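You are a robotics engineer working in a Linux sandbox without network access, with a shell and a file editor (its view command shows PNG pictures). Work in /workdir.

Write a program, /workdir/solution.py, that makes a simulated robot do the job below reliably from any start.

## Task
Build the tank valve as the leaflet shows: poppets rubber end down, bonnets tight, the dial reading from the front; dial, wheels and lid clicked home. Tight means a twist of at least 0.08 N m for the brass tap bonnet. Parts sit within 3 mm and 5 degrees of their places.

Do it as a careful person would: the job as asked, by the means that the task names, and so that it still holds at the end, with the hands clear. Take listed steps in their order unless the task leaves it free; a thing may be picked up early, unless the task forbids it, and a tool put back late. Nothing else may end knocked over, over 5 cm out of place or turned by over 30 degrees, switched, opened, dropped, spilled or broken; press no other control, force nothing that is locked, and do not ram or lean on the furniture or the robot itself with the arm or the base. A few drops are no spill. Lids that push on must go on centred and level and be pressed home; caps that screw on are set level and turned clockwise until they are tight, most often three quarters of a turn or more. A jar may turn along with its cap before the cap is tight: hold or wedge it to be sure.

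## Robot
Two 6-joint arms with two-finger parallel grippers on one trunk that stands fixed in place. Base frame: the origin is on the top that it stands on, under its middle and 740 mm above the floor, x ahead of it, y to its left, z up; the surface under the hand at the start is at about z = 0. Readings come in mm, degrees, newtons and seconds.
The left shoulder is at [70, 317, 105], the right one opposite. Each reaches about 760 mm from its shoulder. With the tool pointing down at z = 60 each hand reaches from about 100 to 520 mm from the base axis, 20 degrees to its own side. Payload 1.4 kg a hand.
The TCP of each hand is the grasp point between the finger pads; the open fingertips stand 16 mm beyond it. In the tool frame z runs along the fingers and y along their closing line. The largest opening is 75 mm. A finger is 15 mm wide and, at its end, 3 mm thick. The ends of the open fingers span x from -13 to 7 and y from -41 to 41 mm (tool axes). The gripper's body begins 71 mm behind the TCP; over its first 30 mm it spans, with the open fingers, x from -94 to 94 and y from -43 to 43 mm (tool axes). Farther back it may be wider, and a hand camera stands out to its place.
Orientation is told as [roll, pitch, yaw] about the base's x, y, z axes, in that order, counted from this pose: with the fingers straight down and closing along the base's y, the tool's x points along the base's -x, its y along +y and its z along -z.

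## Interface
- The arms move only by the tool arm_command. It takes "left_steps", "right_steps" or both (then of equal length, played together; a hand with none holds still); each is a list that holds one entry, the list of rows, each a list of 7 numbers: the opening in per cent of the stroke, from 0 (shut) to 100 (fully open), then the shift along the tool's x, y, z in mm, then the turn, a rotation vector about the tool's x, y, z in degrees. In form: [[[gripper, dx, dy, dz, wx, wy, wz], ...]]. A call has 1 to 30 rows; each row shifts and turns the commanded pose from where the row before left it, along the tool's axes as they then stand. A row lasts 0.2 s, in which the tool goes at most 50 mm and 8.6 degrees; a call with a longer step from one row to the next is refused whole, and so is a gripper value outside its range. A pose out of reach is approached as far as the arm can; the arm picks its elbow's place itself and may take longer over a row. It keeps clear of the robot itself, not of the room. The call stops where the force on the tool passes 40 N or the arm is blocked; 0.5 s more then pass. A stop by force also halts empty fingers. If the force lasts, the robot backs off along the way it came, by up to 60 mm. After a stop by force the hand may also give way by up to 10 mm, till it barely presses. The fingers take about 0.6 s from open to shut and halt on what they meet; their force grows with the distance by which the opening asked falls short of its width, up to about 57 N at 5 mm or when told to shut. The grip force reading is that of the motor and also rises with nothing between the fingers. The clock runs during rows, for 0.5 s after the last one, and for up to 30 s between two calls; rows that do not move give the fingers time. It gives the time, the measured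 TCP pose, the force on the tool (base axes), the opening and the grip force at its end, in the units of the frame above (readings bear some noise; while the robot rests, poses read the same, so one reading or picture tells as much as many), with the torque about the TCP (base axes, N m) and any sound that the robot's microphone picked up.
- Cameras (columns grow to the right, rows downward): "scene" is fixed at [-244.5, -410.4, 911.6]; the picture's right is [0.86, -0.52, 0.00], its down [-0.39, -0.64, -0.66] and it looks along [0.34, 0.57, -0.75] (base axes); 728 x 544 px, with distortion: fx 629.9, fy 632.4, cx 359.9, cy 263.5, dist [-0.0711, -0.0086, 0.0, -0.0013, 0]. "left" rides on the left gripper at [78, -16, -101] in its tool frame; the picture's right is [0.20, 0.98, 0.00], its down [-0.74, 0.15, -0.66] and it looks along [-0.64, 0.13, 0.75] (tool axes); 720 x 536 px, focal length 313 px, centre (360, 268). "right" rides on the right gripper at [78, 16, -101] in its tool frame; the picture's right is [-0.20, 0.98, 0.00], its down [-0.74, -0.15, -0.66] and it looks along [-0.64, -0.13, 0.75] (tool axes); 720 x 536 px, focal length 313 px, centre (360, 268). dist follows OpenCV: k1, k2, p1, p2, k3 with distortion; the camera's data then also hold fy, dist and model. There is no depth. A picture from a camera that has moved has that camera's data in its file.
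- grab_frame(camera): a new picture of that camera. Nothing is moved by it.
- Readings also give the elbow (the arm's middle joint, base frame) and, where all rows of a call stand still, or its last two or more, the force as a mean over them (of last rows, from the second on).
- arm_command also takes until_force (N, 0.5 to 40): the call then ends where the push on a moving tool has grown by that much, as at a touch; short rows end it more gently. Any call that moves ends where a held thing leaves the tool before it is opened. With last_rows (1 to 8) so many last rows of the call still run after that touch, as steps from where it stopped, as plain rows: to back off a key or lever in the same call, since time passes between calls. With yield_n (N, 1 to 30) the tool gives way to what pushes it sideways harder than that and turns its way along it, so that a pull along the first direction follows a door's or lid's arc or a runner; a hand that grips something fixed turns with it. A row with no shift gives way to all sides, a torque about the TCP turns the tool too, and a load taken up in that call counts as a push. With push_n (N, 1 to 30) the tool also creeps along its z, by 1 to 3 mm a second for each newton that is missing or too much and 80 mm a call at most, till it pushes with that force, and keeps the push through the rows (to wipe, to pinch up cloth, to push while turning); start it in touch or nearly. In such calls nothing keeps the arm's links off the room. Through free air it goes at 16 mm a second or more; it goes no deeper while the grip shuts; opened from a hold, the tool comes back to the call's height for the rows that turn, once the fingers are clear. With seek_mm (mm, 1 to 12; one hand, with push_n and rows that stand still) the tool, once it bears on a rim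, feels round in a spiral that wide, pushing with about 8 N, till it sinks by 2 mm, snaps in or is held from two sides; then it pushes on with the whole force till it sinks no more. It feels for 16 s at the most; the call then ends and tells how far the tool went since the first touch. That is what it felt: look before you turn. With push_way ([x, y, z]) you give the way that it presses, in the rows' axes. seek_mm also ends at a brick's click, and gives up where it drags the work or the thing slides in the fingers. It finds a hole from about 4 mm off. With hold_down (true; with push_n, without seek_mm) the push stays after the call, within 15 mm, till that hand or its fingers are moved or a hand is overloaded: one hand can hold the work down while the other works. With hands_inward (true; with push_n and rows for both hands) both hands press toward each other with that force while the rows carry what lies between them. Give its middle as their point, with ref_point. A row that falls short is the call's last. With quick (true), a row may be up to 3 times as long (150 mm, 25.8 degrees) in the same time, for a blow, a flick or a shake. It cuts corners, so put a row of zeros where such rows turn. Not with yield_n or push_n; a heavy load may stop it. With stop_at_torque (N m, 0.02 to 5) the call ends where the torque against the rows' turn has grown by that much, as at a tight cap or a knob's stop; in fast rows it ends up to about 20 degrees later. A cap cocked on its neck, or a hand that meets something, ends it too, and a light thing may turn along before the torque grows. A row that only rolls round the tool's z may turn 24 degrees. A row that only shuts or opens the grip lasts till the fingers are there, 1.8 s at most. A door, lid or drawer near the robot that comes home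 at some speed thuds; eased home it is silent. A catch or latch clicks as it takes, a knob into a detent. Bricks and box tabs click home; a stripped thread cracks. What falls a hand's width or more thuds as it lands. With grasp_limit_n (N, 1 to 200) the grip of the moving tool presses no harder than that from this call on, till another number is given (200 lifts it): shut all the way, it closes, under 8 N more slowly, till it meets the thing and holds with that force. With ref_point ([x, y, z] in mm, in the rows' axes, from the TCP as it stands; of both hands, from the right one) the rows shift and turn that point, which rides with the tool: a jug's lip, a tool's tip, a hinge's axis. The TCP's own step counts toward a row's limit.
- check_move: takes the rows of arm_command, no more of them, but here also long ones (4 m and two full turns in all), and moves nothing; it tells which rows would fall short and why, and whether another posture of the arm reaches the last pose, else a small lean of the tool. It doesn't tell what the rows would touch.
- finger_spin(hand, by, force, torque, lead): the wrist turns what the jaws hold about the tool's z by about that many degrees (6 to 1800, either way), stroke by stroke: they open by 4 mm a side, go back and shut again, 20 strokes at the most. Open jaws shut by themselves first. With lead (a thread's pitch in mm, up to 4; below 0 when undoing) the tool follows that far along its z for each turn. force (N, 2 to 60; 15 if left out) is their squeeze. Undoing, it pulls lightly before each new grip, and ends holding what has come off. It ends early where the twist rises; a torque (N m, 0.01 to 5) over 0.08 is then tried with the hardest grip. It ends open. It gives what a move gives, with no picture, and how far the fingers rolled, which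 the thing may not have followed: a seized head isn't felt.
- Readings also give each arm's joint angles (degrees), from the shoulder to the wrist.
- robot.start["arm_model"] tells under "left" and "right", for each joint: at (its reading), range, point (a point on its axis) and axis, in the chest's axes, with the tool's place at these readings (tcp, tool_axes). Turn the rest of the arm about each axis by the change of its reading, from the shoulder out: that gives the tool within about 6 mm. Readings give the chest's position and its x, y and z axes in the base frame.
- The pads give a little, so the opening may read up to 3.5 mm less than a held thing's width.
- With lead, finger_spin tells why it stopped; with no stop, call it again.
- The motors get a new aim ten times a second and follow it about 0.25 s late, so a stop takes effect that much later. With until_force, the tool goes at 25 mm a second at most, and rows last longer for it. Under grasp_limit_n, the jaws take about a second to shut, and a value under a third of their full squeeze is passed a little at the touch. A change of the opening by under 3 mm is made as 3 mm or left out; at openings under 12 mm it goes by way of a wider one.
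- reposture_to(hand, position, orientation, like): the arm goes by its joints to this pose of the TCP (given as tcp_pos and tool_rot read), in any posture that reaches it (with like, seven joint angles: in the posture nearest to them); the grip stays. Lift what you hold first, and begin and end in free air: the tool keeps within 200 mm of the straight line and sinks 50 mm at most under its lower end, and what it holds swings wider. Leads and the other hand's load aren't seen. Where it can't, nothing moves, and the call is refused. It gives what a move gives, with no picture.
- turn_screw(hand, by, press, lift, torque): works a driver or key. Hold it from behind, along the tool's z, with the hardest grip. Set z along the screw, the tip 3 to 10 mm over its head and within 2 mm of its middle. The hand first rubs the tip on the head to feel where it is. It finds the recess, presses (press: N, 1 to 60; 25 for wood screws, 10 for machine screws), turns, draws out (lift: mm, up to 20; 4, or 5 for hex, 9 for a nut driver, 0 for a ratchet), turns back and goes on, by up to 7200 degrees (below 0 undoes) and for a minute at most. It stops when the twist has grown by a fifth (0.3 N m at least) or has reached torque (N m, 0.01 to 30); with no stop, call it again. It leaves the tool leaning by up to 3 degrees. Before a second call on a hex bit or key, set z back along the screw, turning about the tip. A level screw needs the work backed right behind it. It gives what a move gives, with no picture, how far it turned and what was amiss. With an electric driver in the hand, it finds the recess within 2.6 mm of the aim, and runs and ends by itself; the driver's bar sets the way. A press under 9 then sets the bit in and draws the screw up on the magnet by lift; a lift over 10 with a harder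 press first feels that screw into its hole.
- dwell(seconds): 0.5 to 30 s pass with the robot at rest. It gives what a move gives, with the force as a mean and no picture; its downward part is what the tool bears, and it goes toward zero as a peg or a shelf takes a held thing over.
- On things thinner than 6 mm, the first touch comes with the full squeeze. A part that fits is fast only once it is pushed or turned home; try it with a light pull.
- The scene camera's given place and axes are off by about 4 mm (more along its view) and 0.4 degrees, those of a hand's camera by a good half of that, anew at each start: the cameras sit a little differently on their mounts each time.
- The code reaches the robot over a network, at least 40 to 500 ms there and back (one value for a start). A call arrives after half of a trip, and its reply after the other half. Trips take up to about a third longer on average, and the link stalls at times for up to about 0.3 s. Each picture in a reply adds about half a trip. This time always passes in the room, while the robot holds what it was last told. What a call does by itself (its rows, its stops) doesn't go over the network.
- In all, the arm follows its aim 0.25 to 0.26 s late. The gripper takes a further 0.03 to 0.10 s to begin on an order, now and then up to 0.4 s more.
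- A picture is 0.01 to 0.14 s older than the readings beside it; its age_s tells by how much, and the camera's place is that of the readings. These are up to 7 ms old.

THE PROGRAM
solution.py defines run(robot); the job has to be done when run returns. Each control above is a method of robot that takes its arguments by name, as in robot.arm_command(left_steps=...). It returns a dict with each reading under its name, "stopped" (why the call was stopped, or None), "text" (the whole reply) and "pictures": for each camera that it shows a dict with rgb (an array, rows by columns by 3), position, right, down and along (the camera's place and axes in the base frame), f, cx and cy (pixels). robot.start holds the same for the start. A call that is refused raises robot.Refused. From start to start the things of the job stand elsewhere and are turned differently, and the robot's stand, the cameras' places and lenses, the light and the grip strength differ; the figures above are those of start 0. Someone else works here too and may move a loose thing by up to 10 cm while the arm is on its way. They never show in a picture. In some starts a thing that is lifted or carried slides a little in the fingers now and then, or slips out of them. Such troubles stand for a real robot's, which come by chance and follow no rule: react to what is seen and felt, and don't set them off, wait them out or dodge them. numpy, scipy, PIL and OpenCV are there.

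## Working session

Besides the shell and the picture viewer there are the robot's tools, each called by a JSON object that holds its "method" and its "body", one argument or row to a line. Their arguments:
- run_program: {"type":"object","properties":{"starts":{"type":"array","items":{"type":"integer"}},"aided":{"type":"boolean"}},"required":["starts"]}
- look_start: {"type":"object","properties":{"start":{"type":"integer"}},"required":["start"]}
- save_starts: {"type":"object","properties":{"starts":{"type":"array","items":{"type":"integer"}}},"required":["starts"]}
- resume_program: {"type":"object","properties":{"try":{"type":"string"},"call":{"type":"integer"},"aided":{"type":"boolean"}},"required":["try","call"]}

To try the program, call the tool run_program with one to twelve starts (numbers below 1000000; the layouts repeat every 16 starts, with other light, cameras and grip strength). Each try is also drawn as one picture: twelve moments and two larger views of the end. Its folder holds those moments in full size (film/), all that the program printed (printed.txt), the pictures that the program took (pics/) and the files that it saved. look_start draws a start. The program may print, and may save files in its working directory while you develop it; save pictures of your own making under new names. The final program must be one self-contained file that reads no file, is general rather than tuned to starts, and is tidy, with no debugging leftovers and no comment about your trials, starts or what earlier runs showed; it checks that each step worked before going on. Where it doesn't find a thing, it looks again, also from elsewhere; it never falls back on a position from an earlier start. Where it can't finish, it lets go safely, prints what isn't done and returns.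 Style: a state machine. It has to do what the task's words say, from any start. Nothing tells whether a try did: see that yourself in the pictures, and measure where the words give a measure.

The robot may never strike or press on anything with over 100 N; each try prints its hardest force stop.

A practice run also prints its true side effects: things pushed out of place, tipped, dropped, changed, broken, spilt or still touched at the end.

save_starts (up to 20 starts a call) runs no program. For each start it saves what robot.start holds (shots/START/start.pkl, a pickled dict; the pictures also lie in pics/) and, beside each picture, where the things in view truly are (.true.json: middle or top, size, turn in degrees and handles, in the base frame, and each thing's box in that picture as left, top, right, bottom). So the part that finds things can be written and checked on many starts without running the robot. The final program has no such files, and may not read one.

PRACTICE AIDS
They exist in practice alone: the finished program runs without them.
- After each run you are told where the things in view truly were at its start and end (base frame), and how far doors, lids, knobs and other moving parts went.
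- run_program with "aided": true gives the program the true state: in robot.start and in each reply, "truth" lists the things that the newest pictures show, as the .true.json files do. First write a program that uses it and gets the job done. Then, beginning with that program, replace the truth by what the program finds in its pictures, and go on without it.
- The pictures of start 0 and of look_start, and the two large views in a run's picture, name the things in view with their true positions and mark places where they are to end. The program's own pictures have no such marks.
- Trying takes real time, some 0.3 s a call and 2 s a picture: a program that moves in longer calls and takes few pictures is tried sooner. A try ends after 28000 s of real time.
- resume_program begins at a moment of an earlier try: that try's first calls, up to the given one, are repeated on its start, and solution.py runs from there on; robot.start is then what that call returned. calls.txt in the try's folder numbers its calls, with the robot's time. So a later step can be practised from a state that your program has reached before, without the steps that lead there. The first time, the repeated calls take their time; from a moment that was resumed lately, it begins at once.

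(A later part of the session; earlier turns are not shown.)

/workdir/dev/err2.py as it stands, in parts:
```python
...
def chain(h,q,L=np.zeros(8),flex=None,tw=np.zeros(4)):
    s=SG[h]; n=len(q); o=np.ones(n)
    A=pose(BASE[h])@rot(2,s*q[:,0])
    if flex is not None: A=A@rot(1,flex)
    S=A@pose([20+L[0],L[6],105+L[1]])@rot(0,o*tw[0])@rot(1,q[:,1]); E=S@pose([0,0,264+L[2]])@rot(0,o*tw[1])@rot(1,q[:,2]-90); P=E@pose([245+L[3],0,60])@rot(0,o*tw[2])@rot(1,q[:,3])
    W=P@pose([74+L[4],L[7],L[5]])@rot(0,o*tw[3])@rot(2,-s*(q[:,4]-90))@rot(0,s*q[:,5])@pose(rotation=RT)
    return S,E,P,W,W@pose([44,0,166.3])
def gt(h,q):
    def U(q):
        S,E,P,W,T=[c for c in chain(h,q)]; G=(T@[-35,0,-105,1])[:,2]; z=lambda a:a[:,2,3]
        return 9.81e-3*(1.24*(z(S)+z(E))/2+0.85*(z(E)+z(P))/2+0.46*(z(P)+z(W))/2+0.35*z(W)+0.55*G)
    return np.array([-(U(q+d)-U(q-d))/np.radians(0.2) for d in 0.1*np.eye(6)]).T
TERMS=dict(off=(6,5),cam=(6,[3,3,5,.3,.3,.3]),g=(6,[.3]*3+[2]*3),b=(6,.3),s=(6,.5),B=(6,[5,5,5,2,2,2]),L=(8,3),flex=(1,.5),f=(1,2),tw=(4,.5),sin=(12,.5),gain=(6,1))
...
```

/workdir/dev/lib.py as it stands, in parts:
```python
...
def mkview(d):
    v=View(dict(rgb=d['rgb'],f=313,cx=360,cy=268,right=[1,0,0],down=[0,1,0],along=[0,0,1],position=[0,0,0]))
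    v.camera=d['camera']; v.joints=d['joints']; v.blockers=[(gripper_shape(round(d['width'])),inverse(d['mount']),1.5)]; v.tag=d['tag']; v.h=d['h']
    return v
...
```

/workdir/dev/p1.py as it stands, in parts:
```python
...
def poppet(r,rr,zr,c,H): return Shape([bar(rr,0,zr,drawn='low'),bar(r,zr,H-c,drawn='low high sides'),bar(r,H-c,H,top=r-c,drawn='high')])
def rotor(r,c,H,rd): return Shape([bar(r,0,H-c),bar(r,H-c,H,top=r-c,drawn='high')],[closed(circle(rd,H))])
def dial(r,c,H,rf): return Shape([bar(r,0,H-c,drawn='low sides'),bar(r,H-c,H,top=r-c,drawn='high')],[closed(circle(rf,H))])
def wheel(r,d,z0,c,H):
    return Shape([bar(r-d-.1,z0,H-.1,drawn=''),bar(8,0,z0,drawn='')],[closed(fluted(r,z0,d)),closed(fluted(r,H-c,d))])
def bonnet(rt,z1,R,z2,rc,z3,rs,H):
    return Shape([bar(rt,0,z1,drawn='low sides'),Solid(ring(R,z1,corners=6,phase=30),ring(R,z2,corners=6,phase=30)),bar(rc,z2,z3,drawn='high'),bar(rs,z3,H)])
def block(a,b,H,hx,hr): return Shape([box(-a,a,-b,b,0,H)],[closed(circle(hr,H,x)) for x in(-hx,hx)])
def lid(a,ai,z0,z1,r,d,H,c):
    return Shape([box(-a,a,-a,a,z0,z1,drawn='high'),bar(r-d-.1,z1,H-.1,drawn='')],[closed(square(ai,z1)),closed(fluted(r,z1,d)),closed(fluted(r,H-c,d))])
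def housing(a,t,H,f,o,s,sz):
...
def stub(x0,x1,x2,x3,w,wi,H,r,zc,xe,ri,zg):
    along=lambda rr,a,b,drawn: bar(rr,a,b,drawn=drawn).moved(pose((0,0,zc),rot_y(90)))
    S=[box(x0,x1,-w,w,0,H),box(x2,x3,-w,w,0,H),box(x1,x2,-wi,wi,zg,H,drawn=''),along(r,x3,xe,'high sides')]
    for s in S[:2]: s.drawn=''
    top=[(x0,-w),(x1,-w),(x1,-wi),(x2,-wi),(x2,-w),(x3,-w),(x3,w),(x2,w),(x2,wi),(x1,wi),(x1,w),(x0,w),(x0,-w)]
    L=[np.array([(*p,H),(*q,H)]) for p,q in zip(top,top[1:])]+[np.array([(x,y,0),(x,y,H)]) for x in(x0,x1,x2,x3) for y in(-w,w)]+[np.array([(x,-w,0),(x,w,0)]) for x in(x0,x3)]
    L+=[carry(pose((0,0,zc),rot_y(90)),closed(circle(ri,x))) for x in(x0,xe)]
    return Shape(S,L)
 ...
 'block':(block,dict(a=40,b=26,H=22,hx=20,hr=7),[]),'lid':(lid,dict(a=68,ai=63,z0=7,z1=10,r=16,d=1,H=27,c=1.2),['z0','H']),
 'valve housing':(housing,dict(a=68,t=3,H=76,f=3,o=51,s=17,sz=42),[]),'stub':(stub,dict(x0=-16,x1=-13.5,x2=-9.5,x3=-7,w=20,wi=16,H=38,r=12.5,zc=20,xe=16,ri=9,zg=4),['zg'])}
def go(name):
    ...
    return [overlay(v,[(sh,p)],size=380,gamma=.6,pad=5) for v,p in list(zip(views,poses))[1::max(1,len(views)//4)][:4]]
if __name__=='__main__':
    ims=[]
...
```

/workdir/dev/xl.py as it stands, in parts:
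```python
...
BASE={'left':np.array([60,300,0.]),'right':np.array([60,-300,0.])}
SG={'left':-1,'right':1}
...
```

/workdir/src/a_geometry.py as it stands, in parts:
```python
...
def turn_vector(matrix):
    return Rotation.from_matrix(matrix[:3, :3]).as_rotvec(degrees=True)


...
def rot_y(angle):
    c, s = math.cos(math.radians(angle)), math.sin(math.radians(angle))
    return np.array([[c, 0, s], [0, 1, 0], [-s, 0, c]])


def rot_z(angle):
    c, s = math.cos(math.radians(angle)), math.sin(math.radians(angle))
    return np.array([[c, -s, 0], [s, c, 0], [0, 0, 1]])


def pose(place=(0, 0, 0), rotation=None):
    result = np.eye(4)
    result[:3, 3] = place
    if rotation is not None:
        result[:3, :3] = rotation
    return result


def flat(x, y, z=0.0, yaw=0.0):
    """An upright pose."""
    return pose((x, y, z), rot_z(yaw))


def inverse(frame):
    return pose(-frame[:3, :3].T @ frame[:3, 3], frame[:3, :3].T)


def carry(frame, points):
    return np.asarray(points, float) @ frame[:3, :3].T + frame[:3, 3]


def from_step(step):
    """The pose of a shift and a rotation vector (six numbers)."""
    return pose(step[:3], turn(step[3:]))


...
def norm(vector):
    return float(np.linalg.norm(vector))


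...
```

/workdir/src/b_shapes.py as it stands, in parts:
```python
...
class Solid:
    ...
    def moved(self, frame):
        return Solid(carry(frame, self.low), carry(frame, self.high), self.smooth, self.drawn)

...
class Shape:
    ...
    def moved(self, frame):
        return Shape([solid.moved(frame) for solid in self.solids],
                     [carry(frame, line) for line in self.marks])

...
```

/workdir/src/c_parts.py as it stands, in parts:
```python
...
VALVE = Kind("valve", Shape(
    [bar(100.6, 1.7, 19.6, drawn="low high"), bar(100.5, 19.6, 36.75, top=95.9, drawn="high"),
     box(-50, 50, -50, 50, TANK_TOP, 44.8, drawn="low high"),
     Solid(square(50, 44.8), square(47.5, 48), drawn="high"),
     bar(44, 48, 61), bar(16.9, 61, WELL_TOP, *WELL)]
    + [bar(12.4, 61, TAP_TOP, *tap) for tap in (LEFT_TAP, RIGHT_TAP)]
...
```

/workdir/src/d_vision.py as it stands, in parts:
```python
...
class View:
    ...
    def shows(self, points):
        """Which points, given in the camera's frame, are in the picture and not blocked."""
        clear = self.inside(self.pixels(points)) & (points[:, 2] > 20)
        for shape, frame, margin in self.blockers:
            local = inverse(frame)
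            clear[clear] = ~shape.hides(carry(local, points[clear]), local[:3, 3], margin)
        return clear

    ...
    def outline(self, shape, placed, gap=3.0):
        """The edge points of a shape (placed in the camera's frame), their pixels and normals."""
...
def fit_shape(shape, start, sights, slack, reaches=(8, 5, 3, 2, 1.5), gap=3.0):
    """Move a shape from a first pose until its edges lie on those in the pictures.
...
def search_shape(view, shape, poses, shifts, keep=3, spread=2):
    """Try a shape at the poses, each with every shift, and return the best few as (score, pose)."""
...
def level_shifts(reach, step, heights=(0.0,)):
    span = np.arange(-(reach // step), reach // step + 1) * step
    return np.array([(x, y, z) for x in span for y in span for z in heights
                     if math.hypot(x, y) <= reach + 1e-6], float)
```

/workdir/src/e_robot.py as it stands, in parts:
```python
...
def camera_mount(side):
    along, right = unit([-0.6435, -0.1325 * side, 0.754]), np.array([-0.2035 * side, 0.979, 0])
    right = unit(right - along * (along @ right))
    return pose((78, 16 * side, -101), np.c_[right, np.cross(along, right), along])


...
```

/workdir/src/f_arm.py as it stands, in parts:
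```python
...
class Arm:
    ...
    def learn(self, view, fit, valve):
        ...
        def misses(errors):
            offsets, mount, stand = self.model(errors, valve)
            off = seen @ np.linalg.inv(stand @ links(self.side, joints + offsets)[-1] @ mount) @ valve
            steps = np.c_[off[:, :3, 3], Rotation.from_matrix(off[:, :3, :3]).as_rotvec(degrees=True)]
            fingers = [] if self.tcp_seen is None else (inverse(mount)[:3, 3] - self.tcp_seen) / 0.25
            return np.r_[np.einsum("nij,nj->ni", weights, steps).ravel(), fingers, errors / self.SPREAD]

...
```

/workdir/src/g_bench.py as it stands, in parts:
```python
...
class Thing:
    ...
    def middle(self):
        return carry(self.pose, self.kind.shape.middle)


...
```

View /workdir/v/a.png

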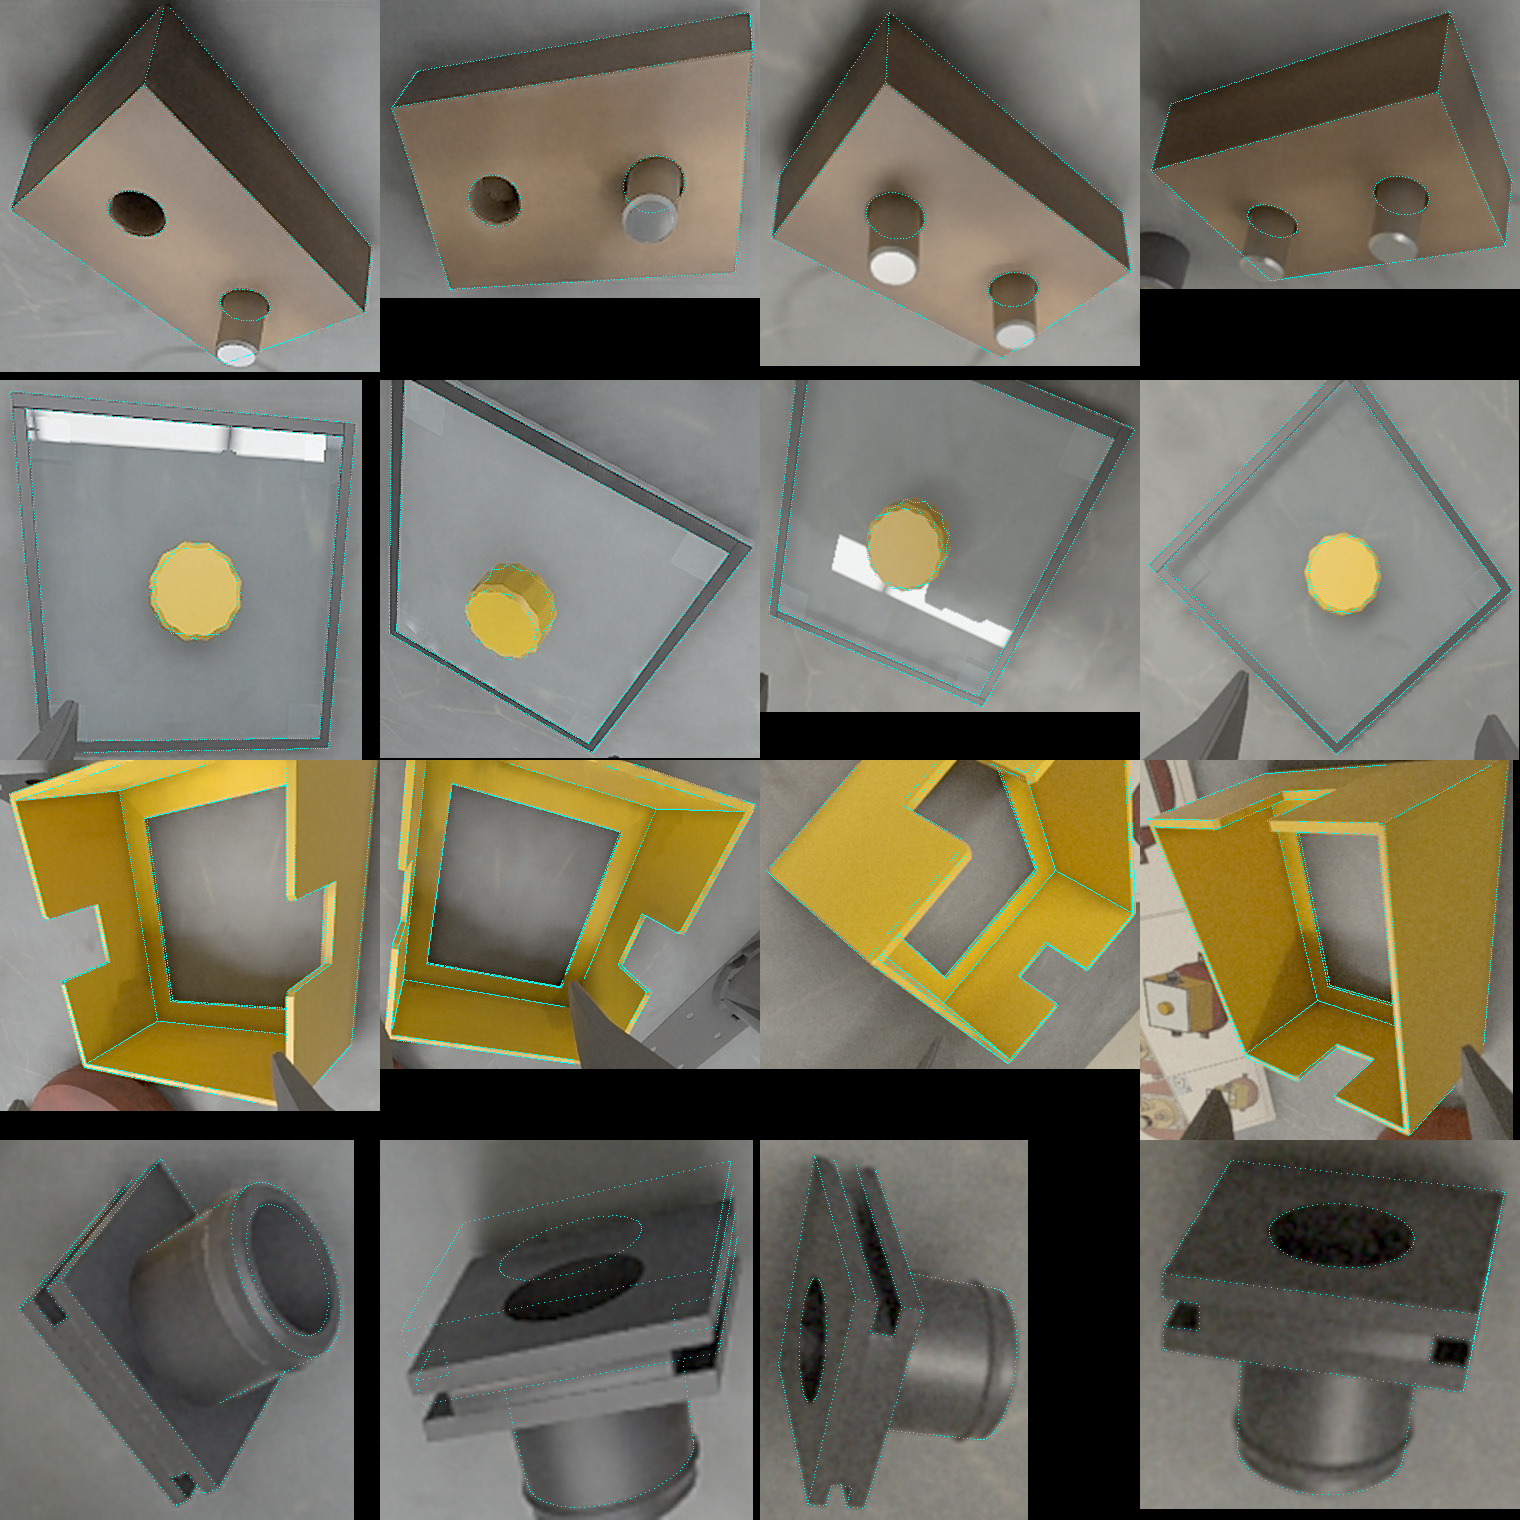

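```bash
cd /workdir && cat > dev/p2.py <<'E'
from p1 import *
from multiprocessing import Pool
SH={'poppet':poppet(5.95,5.85,1.5,.9,27.4).moved(pose((0,0,.5))),'rotor':rotor(10,0.01,18.5,2.85).moved(pose((0,0,1.2))),'dial':dial(17.85,1.4,15,16.4),'wheel':wheel(17,1.2,6,1.5,16),
'bonnet':bonnet(7.8,6,12.6,18,10.2,20.4,4.55,30.8).moved(pose((0,0,.6))),'block':block(40,26,22,20,7),'lid':lid(68,63,10,13,17,1.2,27,1.2),
'valve housing':housing(68,3,76,3,50.5,15.6,38),'stub':stub(-16,-12.8,-9.3,-6,20,15,38,12.9,20.3,15.5,9.7,4)}
def job(st):
    D=pickle.load(open(f'runs/010_start{st}/data.pkl','rb')); out=[]
    for i,d in enumerate(D['views']):
        v=mkview(d)
        for j,t in enumerate([None]+D['truth']):
            if t is None: sh=VALVE.shape; P=[D['valve']]; name='valve'
            else:
                name=[k for k in SH if k in t['name']]
                if not name or (name[0]=='poppet'): continue
                name=name[0]; sh=SH[name]; base=flat(*t['centre'][:2],0)
                P=[base@pose((0,0,11),rot_z(t['yaw'])@rot_y(90))@pose((0,0,-16))] if t['tilt'] else [base@flat(0,0,0,t['yaw']+{'wheel':15,'valve housing':90}.get(name,0))]
            c=carry(inverse(v.camera)@P[0],sh.middle[None])
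            if not v.shows(c)[0] or norm(c)>(330 if sh.radius>40 else 210): continue
            if len(v.outline(sh,inverse(v.camera)@P[0])[0])<(150 if sh.radius>40 else 40): continue
            c=search_shape(v,sh,P,level_shifts(16,1.5),keep=1)
            if not c: continue
            f=fit_shape(sh,c[0][1],[(v,v.camera)],[6,6,6,1.5,1.5,1.5],(5,3,2,1.5))
            if f.quality>0.68: out.append(dict(h=d['h'],q=d['joints'],name=name,j=j,truth=P[0],placed=inverse(v.camera)@f.pose,info=f.information,quality=f.quality,i=i,prev=D['views'][i-1]['joints']))
    return out,D['valve'],{h:c[2] for h,c in D['cal'].items()}
if __name__=='__main__':
    with Pool(2) as p: R=dict(zip((9,4),p.map(job,(9,4))))
    pickle.dump(R,open('dev/p2.pkl','wb')); print({k:len(v[0]) for k,v in R.items()})
E
cat > dev/err3.py <<'E'
from err2 import *
R=pickle.load(open('dev/p2.pkl','rb'))
NAMES=['valve','rotor','dial','wheel','bonnet','block','lid','valve housing','stub']
def run(st,h,mode,show=False):
    O=[o for o in R[st][0] if o['h']==h]; s=SG[h]; q=np.array([o['q'] for o in O]); tau=gt(h,q); T=np.array([o['placed'] for o in O]); M=camera_mount(s)
    dr=np.sign(q-np.array([o['prev'] for o in O]))
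    W=np.array([np.linalg.cholesky(np.linalg.inv(np.linalg.inv(o['info']+1e-3*np.eye(6))+np.diag([.15]*3+[.01]*3))).T for o in O])
    js=sorted({o['j'] for o in O}); ji=np.array([js.index(o['j']) for o in O]); P0=np.array([[o['truth'] for o in O if o['j']==j][0] for j in js]); ni=np.array([NAMES.index(o['name']) for o in O])
    terms=['off','cam']+mode.split(); sig=np.concatenate([np.broadcast_to(TERMS[t][1],TERMS[t][0]) for t in terms]); n=len(sig)
    lsig=np.concatenate([[10,10,1.5] if j==0 else [.4,.4,1] for j in js])
    def unpack(x):
        p={t:np.zeros(TERMS[t][0]) for t in TERMS};k=0
        for t in terms: p[t]=x[k:k+TERMS[t][0]];k+=TERMS[t][0]
        return p
    def res(x,raw=False):
        p=unpack(x); L=x[n:n+len(lsig)].reshape(-1,3); sc=x[n+len(lsig):][:9]; dz=x[-9:]
        P=np.array([pose(a[:3,3]+(l[0],l[1],0),rot_z(l[2])@a[:3,:3]) for a,l in zip(P0,L)])[ji]; P[:,2,3]+=dz[ni]
        dq=p['off']+p['g']*tau+p['b']*dr+p['s']*np.tanh(tau/0.05)+p['sin'][:6]*np.sin(np.radians(q))+p['sin'][6:]*np.cos(np.radians(q))+p['gain']*(q-q.mean(0))/100
        C=pose(BASE[h])@from_step(p['B'])@pose(-BASE[h])@chain(h,q+dq,p['L'],p['flex']*tau[:,1],p['tw'])[-1]@M@from_step(p['cam'])
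        TT=T.copy();TT[:,:3,3]*=1+sc[ni,None]/100
        E=np.linalg.inv(C@TT)@P; out=np.c_[E[:,:3,3],Rotation.from_matrix(E[:,:3,:3]).as_rotvec(degrees=True)]
        if raw: return out
        return np.r_[np.einsum('nij,nj->ni',W,out).ravel(),(inverse(M@from_step(p['cam']))[:3,3]-R[st][2][h])/.3,x/np.r_[sig,lsig,np.ones(9),np.full(9,1.5)]]
    r=least_squares(res,np.zeros(n+len(lsig)+18),loss='soft_l1',x_scale='jac',ftol=1e-4); e=res(r.x,True)
    print(st,h,'%-10s'%mode,len(O),'rms',e[:,:3].std(0),round(r.cost),flush=True)
    if show: print('     ',{t:v.round(2).tolist() for t,v in unpack(r.x).items() if t in terms},'\n      scale',r.x[-18:-9],'dz',r.x[-9:],'valve',r.x[n:n+3])
if __name__=='__main__':
    from multiprocessing import Pool
    def job(a):
        for m in sys.argv[2:]: run(*a,m,show=sys.argv[1]=='1')
    with Pool(2) as p: p.map(job,[(st,h) for st in(9,4) for h in('left','right')],1)
E
export OMP_NUM_THREADS=1; python3 dev/p2.py; python3 dev/err3.py 0 "" B g b s L gain sin tw flex "B g" "B b" "B s" "B gain" "B sin" "B L" "B tw"| sort -s -k1,2
```

```text
{9: 87, 4: 101}
4 left            77 rms [0.91 1.07 1.19] 343
4 left B          77 rms [0.85 1.01 1.09] 245
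4 left g          77 rms [0.89 0.99 1.26] 310
4 left b          77 rms [0.95 1.03 1.17] 321
4 left s          77 rms [0.92 0.94 1.23] 304
4 left L          77 rms [0.92 1.01 1.24] 300
4 left gain       77 rms [0.88 1.04 1.21] 323
4 left sin        77 rms [0.91 0.96 1.23] 305
4 left tw         77 rms [0.91 1.01 1.24] 315
4 left flex       77 rms [0.9  1.07 1.19] 342
4 left B g        77 rms [0.85 0.97 1.16] 211
4 left B b        77 rms [0.89 0.98 1.09] 230
4 left B s        77 rms [0.87 0.92 1.14] 210
4 left B gain     77 rms [0.85 0.97 1.14] 215
4 left B sin      77 rms [0.85 0.92 1.14] 203
4 left B L        77 rms [0.86 0.97 1.09] 223
4 left B tw       77 rms [0.84 1.   1.1 ] 243
4 right            24 rms [0.74 0.6  0.43] 110
4 right B          24 rms [0.48 0.48 0.46] 78
4 right g          24 rms [0.8  0.57 0.42] 105
4 right b          24 rms [0.79 0.49 0.37] 106
4 right s          24 rms [0.78 0.58 0.43] 101
4 right L          24 rms [0.79 0.53 0.39] 101
4 right gain       24 rms [0.71 0.6  0.42] 103
4 right sin        24 rms [0.6  0.71 0.39] 97
4 right tw         24 rms [0.78 0.54 0.49] 105
4 right flex       24 rms [0.78 0.58 0.4 ] 108
4 right B g        24 rms [0.5  0.49 0.48] 63
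4 right B b        24 rms [0.5  0.42 0.35] 73
4 right B s        24 rms [0.48 0.56 0.5 ] 66
4 right B gain     24 rms [0.49 0.48 0.47] 62
4 right B sin      24 rms [0.42 0.51 0.44] 59
4 right B L        24 rms [0.49 0.51 0.37] 72
4 right B tw       24 rms [0.54 0.44 0.46] 76
9 left            64 rms [0.96 0.74 1.23] 439
9 left B          64 rms [0.74 0.63 1.04] 208
9 left g          64 rms [0.95 0.7  1.36] 415
9 left b          64 rms [0.86 0.71 1.24] 421
9 left s          64 rms [0.95 0.71 1.28] 426
9 left L          64 rms [0.86 0.69 1.34] 385
9 left gain       64 rms [0.96 0.72 1.26] 422
9 left sin        64 rms [0.95 0.75 1.26] 415
9 left tw         64 rms [0.93 0.65 1.44] 397
9 left flex       64 rms [0.95 0.72 1.24] 432
9 left B g        64 rms [0.73 0.58 1.06] 182
9 left B b        64 rms [0.66 0.55 1.04] 191
9 left B s        64 rms [0.72 0.62 1.09] 195
9 left B gain     64 rms [0.72 0.58 1.04] 181
9 left B sin      64 rms [0.71 0.56 1.05] 177
9 left B L        64 rms [0.69 0.59 1.03] 197
9 left B tw       64 rms [0.74 0.6  1.04] 203
9 right            23 rms [1.37 1.23 0.87] 332
9 right B          23 rms [0.78 0.94 0.44] 98
9 right g          23 rms [1.17 1.02 0.82] 316
9 right b          23 rms [1.26 1.26 0.91] 324
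9 right s          23 rms [1.2  1.15 0.76] 318
9 right L          23 rms [0.99 0.92 0.81] 304
9 right gain       23 rms [1.36 1.02 0.92] 322
9 right sin        23 rms [1.3  1.05 0.95] 320
9 right tw         23 rms [1.29 1.1  1.01] 322
9 right flex       23 rms [1.37 1.23 0.86] 332
9 right B g        23 rms [0.61 0.83 0.44] 75
9 right B b        23 rms [0.72 0.89 0.48] 88
9 right B s        23 rms [0.74 0.85 0.37] 79
9 right B gain     23 rms [0.61 0.85 0.42] 78
9 right B sin      23 rms [0.6  0.84 0.4 ] 77
9 right B L        23 rms [0.74 0.86 0.38] 91
9 right B tw       23 rms [0.72 0.86 0.39] 92
```

```bash
cd /workdir && export OMP_NUM_THREADS=1; python3 dev/err3.py 1 "B g" "B gain" | cut -c1-330
```

```text
9 left B g        64 rms [0.73 0.58 1.06] 182
9 right B g        23 rms [0.61 0.83 0.44] 75
      {'off': [0.2, 0.83, -0.9, -0.04, 1.02, -2.98], 'cam': [-2.34, 2.21, -1.76, 0.0, 0.18, 0.02], 'g': [0.0, 0.05, 0.01, 0.48, 1.23, 0.88], 'B': [-1.78, -3.28, -3.61, 0.12, -1.29, -0.03]} 
      scale [-0.   -0.78 -1.27  0.05  0.24 -0.53 -0.36  0.    0.  ] dz [ 0.23  0.43  0.42  0.21 -0.08  0.05 -1.24  0.    0.  ] valve [ 6.08  0.1  -0.46]
9 left B gain     64 rms [0.72 0.58 1.04] 181
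      {'off': [0.39, 0.44, -0.93, 5.2, 0.24, 5.59], 'cam': [2.11, 0.16, 2.6, -0.04, 0.01, 0.19], 'g': [0.0, 0.07, 0.17, 0.48, 1.65, -1.79], 'B': [22.19, -6.23, -5.01, -0.15, -0.97, 0.06]} 
      scale [ 0.47  0.   -0.   -0.19 -0.   -0.    0.   -0.25 -0.48] dz [-0.8  -0.    0.    0.04  0.   -0.    0.    0.71  0.34] valve [ 6.14  0.4  -0.29]
9 right B gain     23 rms [0.61 0.85 0.42] 78
      {'off': [0.2, 1.09, -1.46, 0.69, 1.04, -2.97], 'cam': [-2.34, 2.18, -1.68, -0.04, 0.18, 0.01], 'B': [-1.93, -3.21, -6.28, 0.12, -1.3, -0.03], 'gain': [-0.11, 0.49, -0.08, -0.92, -0.68, -0.08]} 
      scale [-0.01 -0.81 -1.3   0.06  0.22 -0.57 -0.24  0.    0.  ] dz [ 0.3   0.35  0.41  0.27 -0.01  0.1  -1.42  0.    0.  ] valve [ 6.19  0.22 -0.39]
4 left B g        77 rms [0.85 0.97 1.16] 211
      {'off': [0.36, 0.66, -0.8, 6.08, 0.25, 5.54], 'cam': [2.22, 0.43, 2.67, -0.1, -0.0, 0.2], 'B': [22.59, -6.18, -9.08, -0.18, -0.93, 0.06], 'gain': [0.01, 0.11, -0.62, -1.29, -0.7, 0.07]} 
      scale [ 0.2  -0.   -0.   -0.18  0.   -0.   -0.   -0.53 -0.74] dz [-0.65 -0.    0.   -0.04 -0.   -0.    0.    0.49  0.6 ] valve [ 6.04 -0.34 -0.3 ]
4 right B g        24 rms [0.5  0.49 0.48] 63
      {'off': [0.16, 0.2, 0.18, -0.4, 0.99, -3.05], 'cam': [-0.63, 1.69, -2.37, -0.03, 0.29, -0.02], 'g': [0.0, 0.04, -0.03, 0.62, 1.05, 0.0], 'B': [-0.26, -3.37, -0.77, 0.13, -0.7, -0.03]} 
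      scale [ 0.47 -0.55 -1.36 -0.1   0.14 -0.64  0.5  -0.    0.  ] dz [-0.46 -0.14  1.21  0.52  0.17  0.35 -2.56  0.    0.  ] valve [-1.16  1.21 -0.07]
4 left B gain     77 rms [0.85 0.97 1.14] 215
      {'off': [0.33, -0.22, 0.8, 0.17, 0.99, 3.22], 'cam': [0.9, -0.22, 2.53, -0.09, -0.3, -0.02], 'g': [-0.0, 0.03, -0.11, 0.47, 1.56, 0.88], 'B': [2.53, -1.25, -3.07, 0.09, -0.64, 0.05]} 
      scale [-0.11 -0.    0.   -0.05  0.27  0.    0.   -0.65 -0.49] dz [-0.11 -0.   -0.   -0.06  0.73  0.    0.    0.22 -0.5 ] valve [-1.82  1.28  0.05]
4 right B gain     24 rms [0.49 0.48 0.47] 62
      {'off': [0.14, 0.35, -0.54, 0.38, 0.98, -3.03], 'cam': [-0.58, 2.1, -2.46, -0.06, 0.27, -0.03], 'B': [-0.15, -3.33, -3.97, 0.18, -0.71, -0.02], 'gain': [-0.1, 0.47, -0.1, -1.0, -0.47, 0.02]} 
      scale [ 0.45 -0.63 -1.46 -0.2   0.03 -0.76  0.43  0.   -0.  ] dz [-0.65 -0.18  1.41  0.64  0.3   0.47 -2.61  0.    0.  ] valve [-1.03  1.33 -0.03]
      {'off': [0.31, -0.02, -0.35, 0.84, 0.99, 3.24], 'cam': [0.84, -0.25, 2.65, -0.15, -0.29, 0.02], 'B': [1.99, -1.29, -5.58, 0.07, -0.63, 0.05], 'gain': [-0.19, 0.11, -0.2, -0.68, -0.84, -0.07]} 
      scale [-0.18 -0.   -0.   -0.15  0.1   0.   -0.   -0.57 -0.55] dz [-0.   -0.    0.   -0.01  1.03 -0.    0.   -0.21 -0.3 ] valve [-1.93  1.11 -0.05]
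```

```bash
cd /workdir && export OMP_NUM_THREADS=1; cat > dev/err4.py <<'E'
import err3,err2
from err3 import *
TERMS['B']=(6,[30,30,30,2,2,.1]); TERMS['g']=(6,[.001,.1,.2,2,2,2])
src=open('dev/err3.py').read().split("def run")[1].split("if __name__")[0]
src+='''        p=unpack(r.x)
        for qq in ([0,25,73,82,90,0],[0,20,105,55,90,0],[40,20,105,55,90,40],[-40,20,105,55,90,-40]):
            qq=np.array([qq],float); A=pose(BASE[h])@from_step(p['B'])@pose(-BASE[h])@chain(h,qq+p['off']+p['g']*gt(h,qq))[-1][0]; N=chain(h,qq)[-1][0]; print('        tcp',N[:3,3].round(),'err',(A-N)[:3,3],turn_vector(A@inverse(N)))
'''
exec("def run"+src)
for st in(9,4):
    for h in('left','right'): run(st,h,'B g b',True)
E
python3 dev/err4.py | cut -c1-330
```

```text
Traceback (most recent call last):
  File "/workdir/dev/err4.py", line 9, in <module>
    exec("def run"+src)
    ~~~~^^^^^^^^^^^^^^^
  File "<string>", line 24
    p=unpack(r.x)
IndentationError: unexpected indent
```

```bash
cd /workdir && export OMP_NUM_THREADS=1; sed -i "s/^src+='''        p=unpack/src+='''    p=unpack/; s/^        for qq in/    for qq in/; s/^            qq=np/        qq=np/" dev/err4.py; python3 dev/err4.py | cut -c1-330
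```

```text
9 left B g b      64 rms [0.67 0.54 1.07] 169
      {'off': [0.24, 0.93, -1.07, -0.0, 1.03, -2.98], 'cam': [-2.34, 2.33, -1.83, -0.01, 0.19, 0.01], 'g': [0.0, 0.05, 0.03, 0.41, 1.49, 0.13], 'b': [-0.07, -0.02, -0.01, -0.01, -0.0, -0.03], 'B': [-1.95, -3.18, -3.99, 0.12, -1.31, -0.0]} 
      scale [ 0.01 -1.   -1.38 -0.02  0.36 -0.62 -0.41  0.   -0.  ] dz [ 0.06  0.55  0.52  0.25 -0.32  0.03 -1.41  0.    0.  ] valve [ 6.19  0.03 -0.46]
        tcp [399. 300. 129.] err [-0.7   0.42  0.03] [ 1.17 -0.95 -3.21]
        tcp [361. 300.  21.] err [1.36 0.79 0.01] [ 1.17 -1.   -3.21]
        tcp [281.  78.  21.] err [ 1.59 -1.85 -2.86] [ 1.17 -1.75 -3.21]
        tcp [281. 522.  21.] err [-0.43  2.72 -1.  ] [ 0.7  -0.45 -3.21]
9 right B g b      23 rms [0.55 0.78 0.4 ] 63
      {'off': [0.49, 0.46, -0.34, 5.04, 0.22, 5.62], 'cam': [2.16, 0.23, 2.6, -0.07, 0.03, 0.18], 'g': [0.0, 0.07, 0.07, 0.59, 1.68, -2.25], 'b': [-0.08, -0.08, -0.07, 0.0, -0.06, 0.02], 'B': [22.38, -6.18, -4.64, -0.11, -1.03, 0.0]} 
      scale [ 0.5   0.   -0.   -0.14  0.    0.    0.   -0.07 -0.65] dz [-0.77  0.   -0.    0.1   0.    0.    0.    0.01  0.64] valve [ 6.07  0.42 -0.24]
        tcp [ 399. -300.  129.] err [-0.14  0.44  0.79] [-0.6   4.91 -5.13]
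        tcp [ 361. -300.   21.] err [ 0.21 -0.09  1.08] [-0.59  4.83 -5.13]
        tcp [281. -78.  21.] err [  4.03 -14.86  -2.16] [-4.29  3.09 -5.16]
        tcp [ 281. -522.   21.] err [ 6.76 13.66 -0.55] [ 3.35  3.78 -5.1 ]
4 left B g b      77 rms [0.88 0.98 1.15] 202
      {'off': [0.2, 0.25, 0.06, -0.31, 1.01, -3.03], 'cam': [-0.63, 1.8, -2.4, -0.03, 0.31, -0.02], 'g': [0.0, 0.04, -0.02, 0.56, 1.39, -0.26], 'b': [-0.04, -0.02, -0.0, -0.02, 0.03, -0.0], 'B': [-0.27, -3.33, -1.24, 0.11, -0.72, -0.0]} 
      scale [ 0.51 -0.54 -1.41 -0.21  0.11 -0.67  0.29 -0.    0.  ] dz [-0.63 -0.16  1.12  0.65  0.14  0.36 -2.27  0.    0.  ] valve [-1.09  1.11 -0.05]
        tcp [399. 300. 129.] err [-0.01  0.48  0.06] [ 1.13 -0.55 -3.23]
        tcp [361. 300.  21.] err [0.45 0.82 0.06] [ 1.13 -0.58 -3.23]
        tcp [281.  78.  21.] err [ 1.41 -0.05 -1.89] [ 1.02 -1.27 -3.23]
        tcp [281. 522.  21.] err [-0.79  0.89 -0.11] [ 0.77  0.01 -3.23]
4 right B g b      24 rms [0.45 0.45 0.45] 58
      {'off': [0.41, -0.07, 0.36, 0.26, 1.02, 3.19], 'cam': [0.87, -0.17, 2.5, -0.09, -0.32, 0.01], 'g': [-0.0, 0.02, -0.05, 0.44, 1.83, 0.79], 'b': [-0.05, -0.01, -0.03, 0.01, 0.02, -0.01], 'B': [2.22, -1.24, -3.74, 0.12, -0.65, 0.0]} 
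      scale [-0.16 -0.    0.   -0.13  0.23 -0.    0.   -0.65 -0.4 ] dz [-0.08  0.   -0.    0.08  0.93  0.    0.   -0.08 -0.78] valve [-2.12  1.42  0.07]
        tcp [ 399. -300.  129.] err [-0.75  0.4  -0.51] [-0.9  -0.25 -2.78]
        tcp [ 361. -300.   21.] err [ 0.04  0.35 -0.84] [-0.9  -0.25 -2.78]
        tcp [281. -78.  21.] err [ 0.92 -0.95 -1.9 ] [-0.96 -1.04 -2.78]
        tcp [ 281. -522.   21.] err [ 0.28  1.88 -1.79] [-0.35  0.29 -2.78]
```

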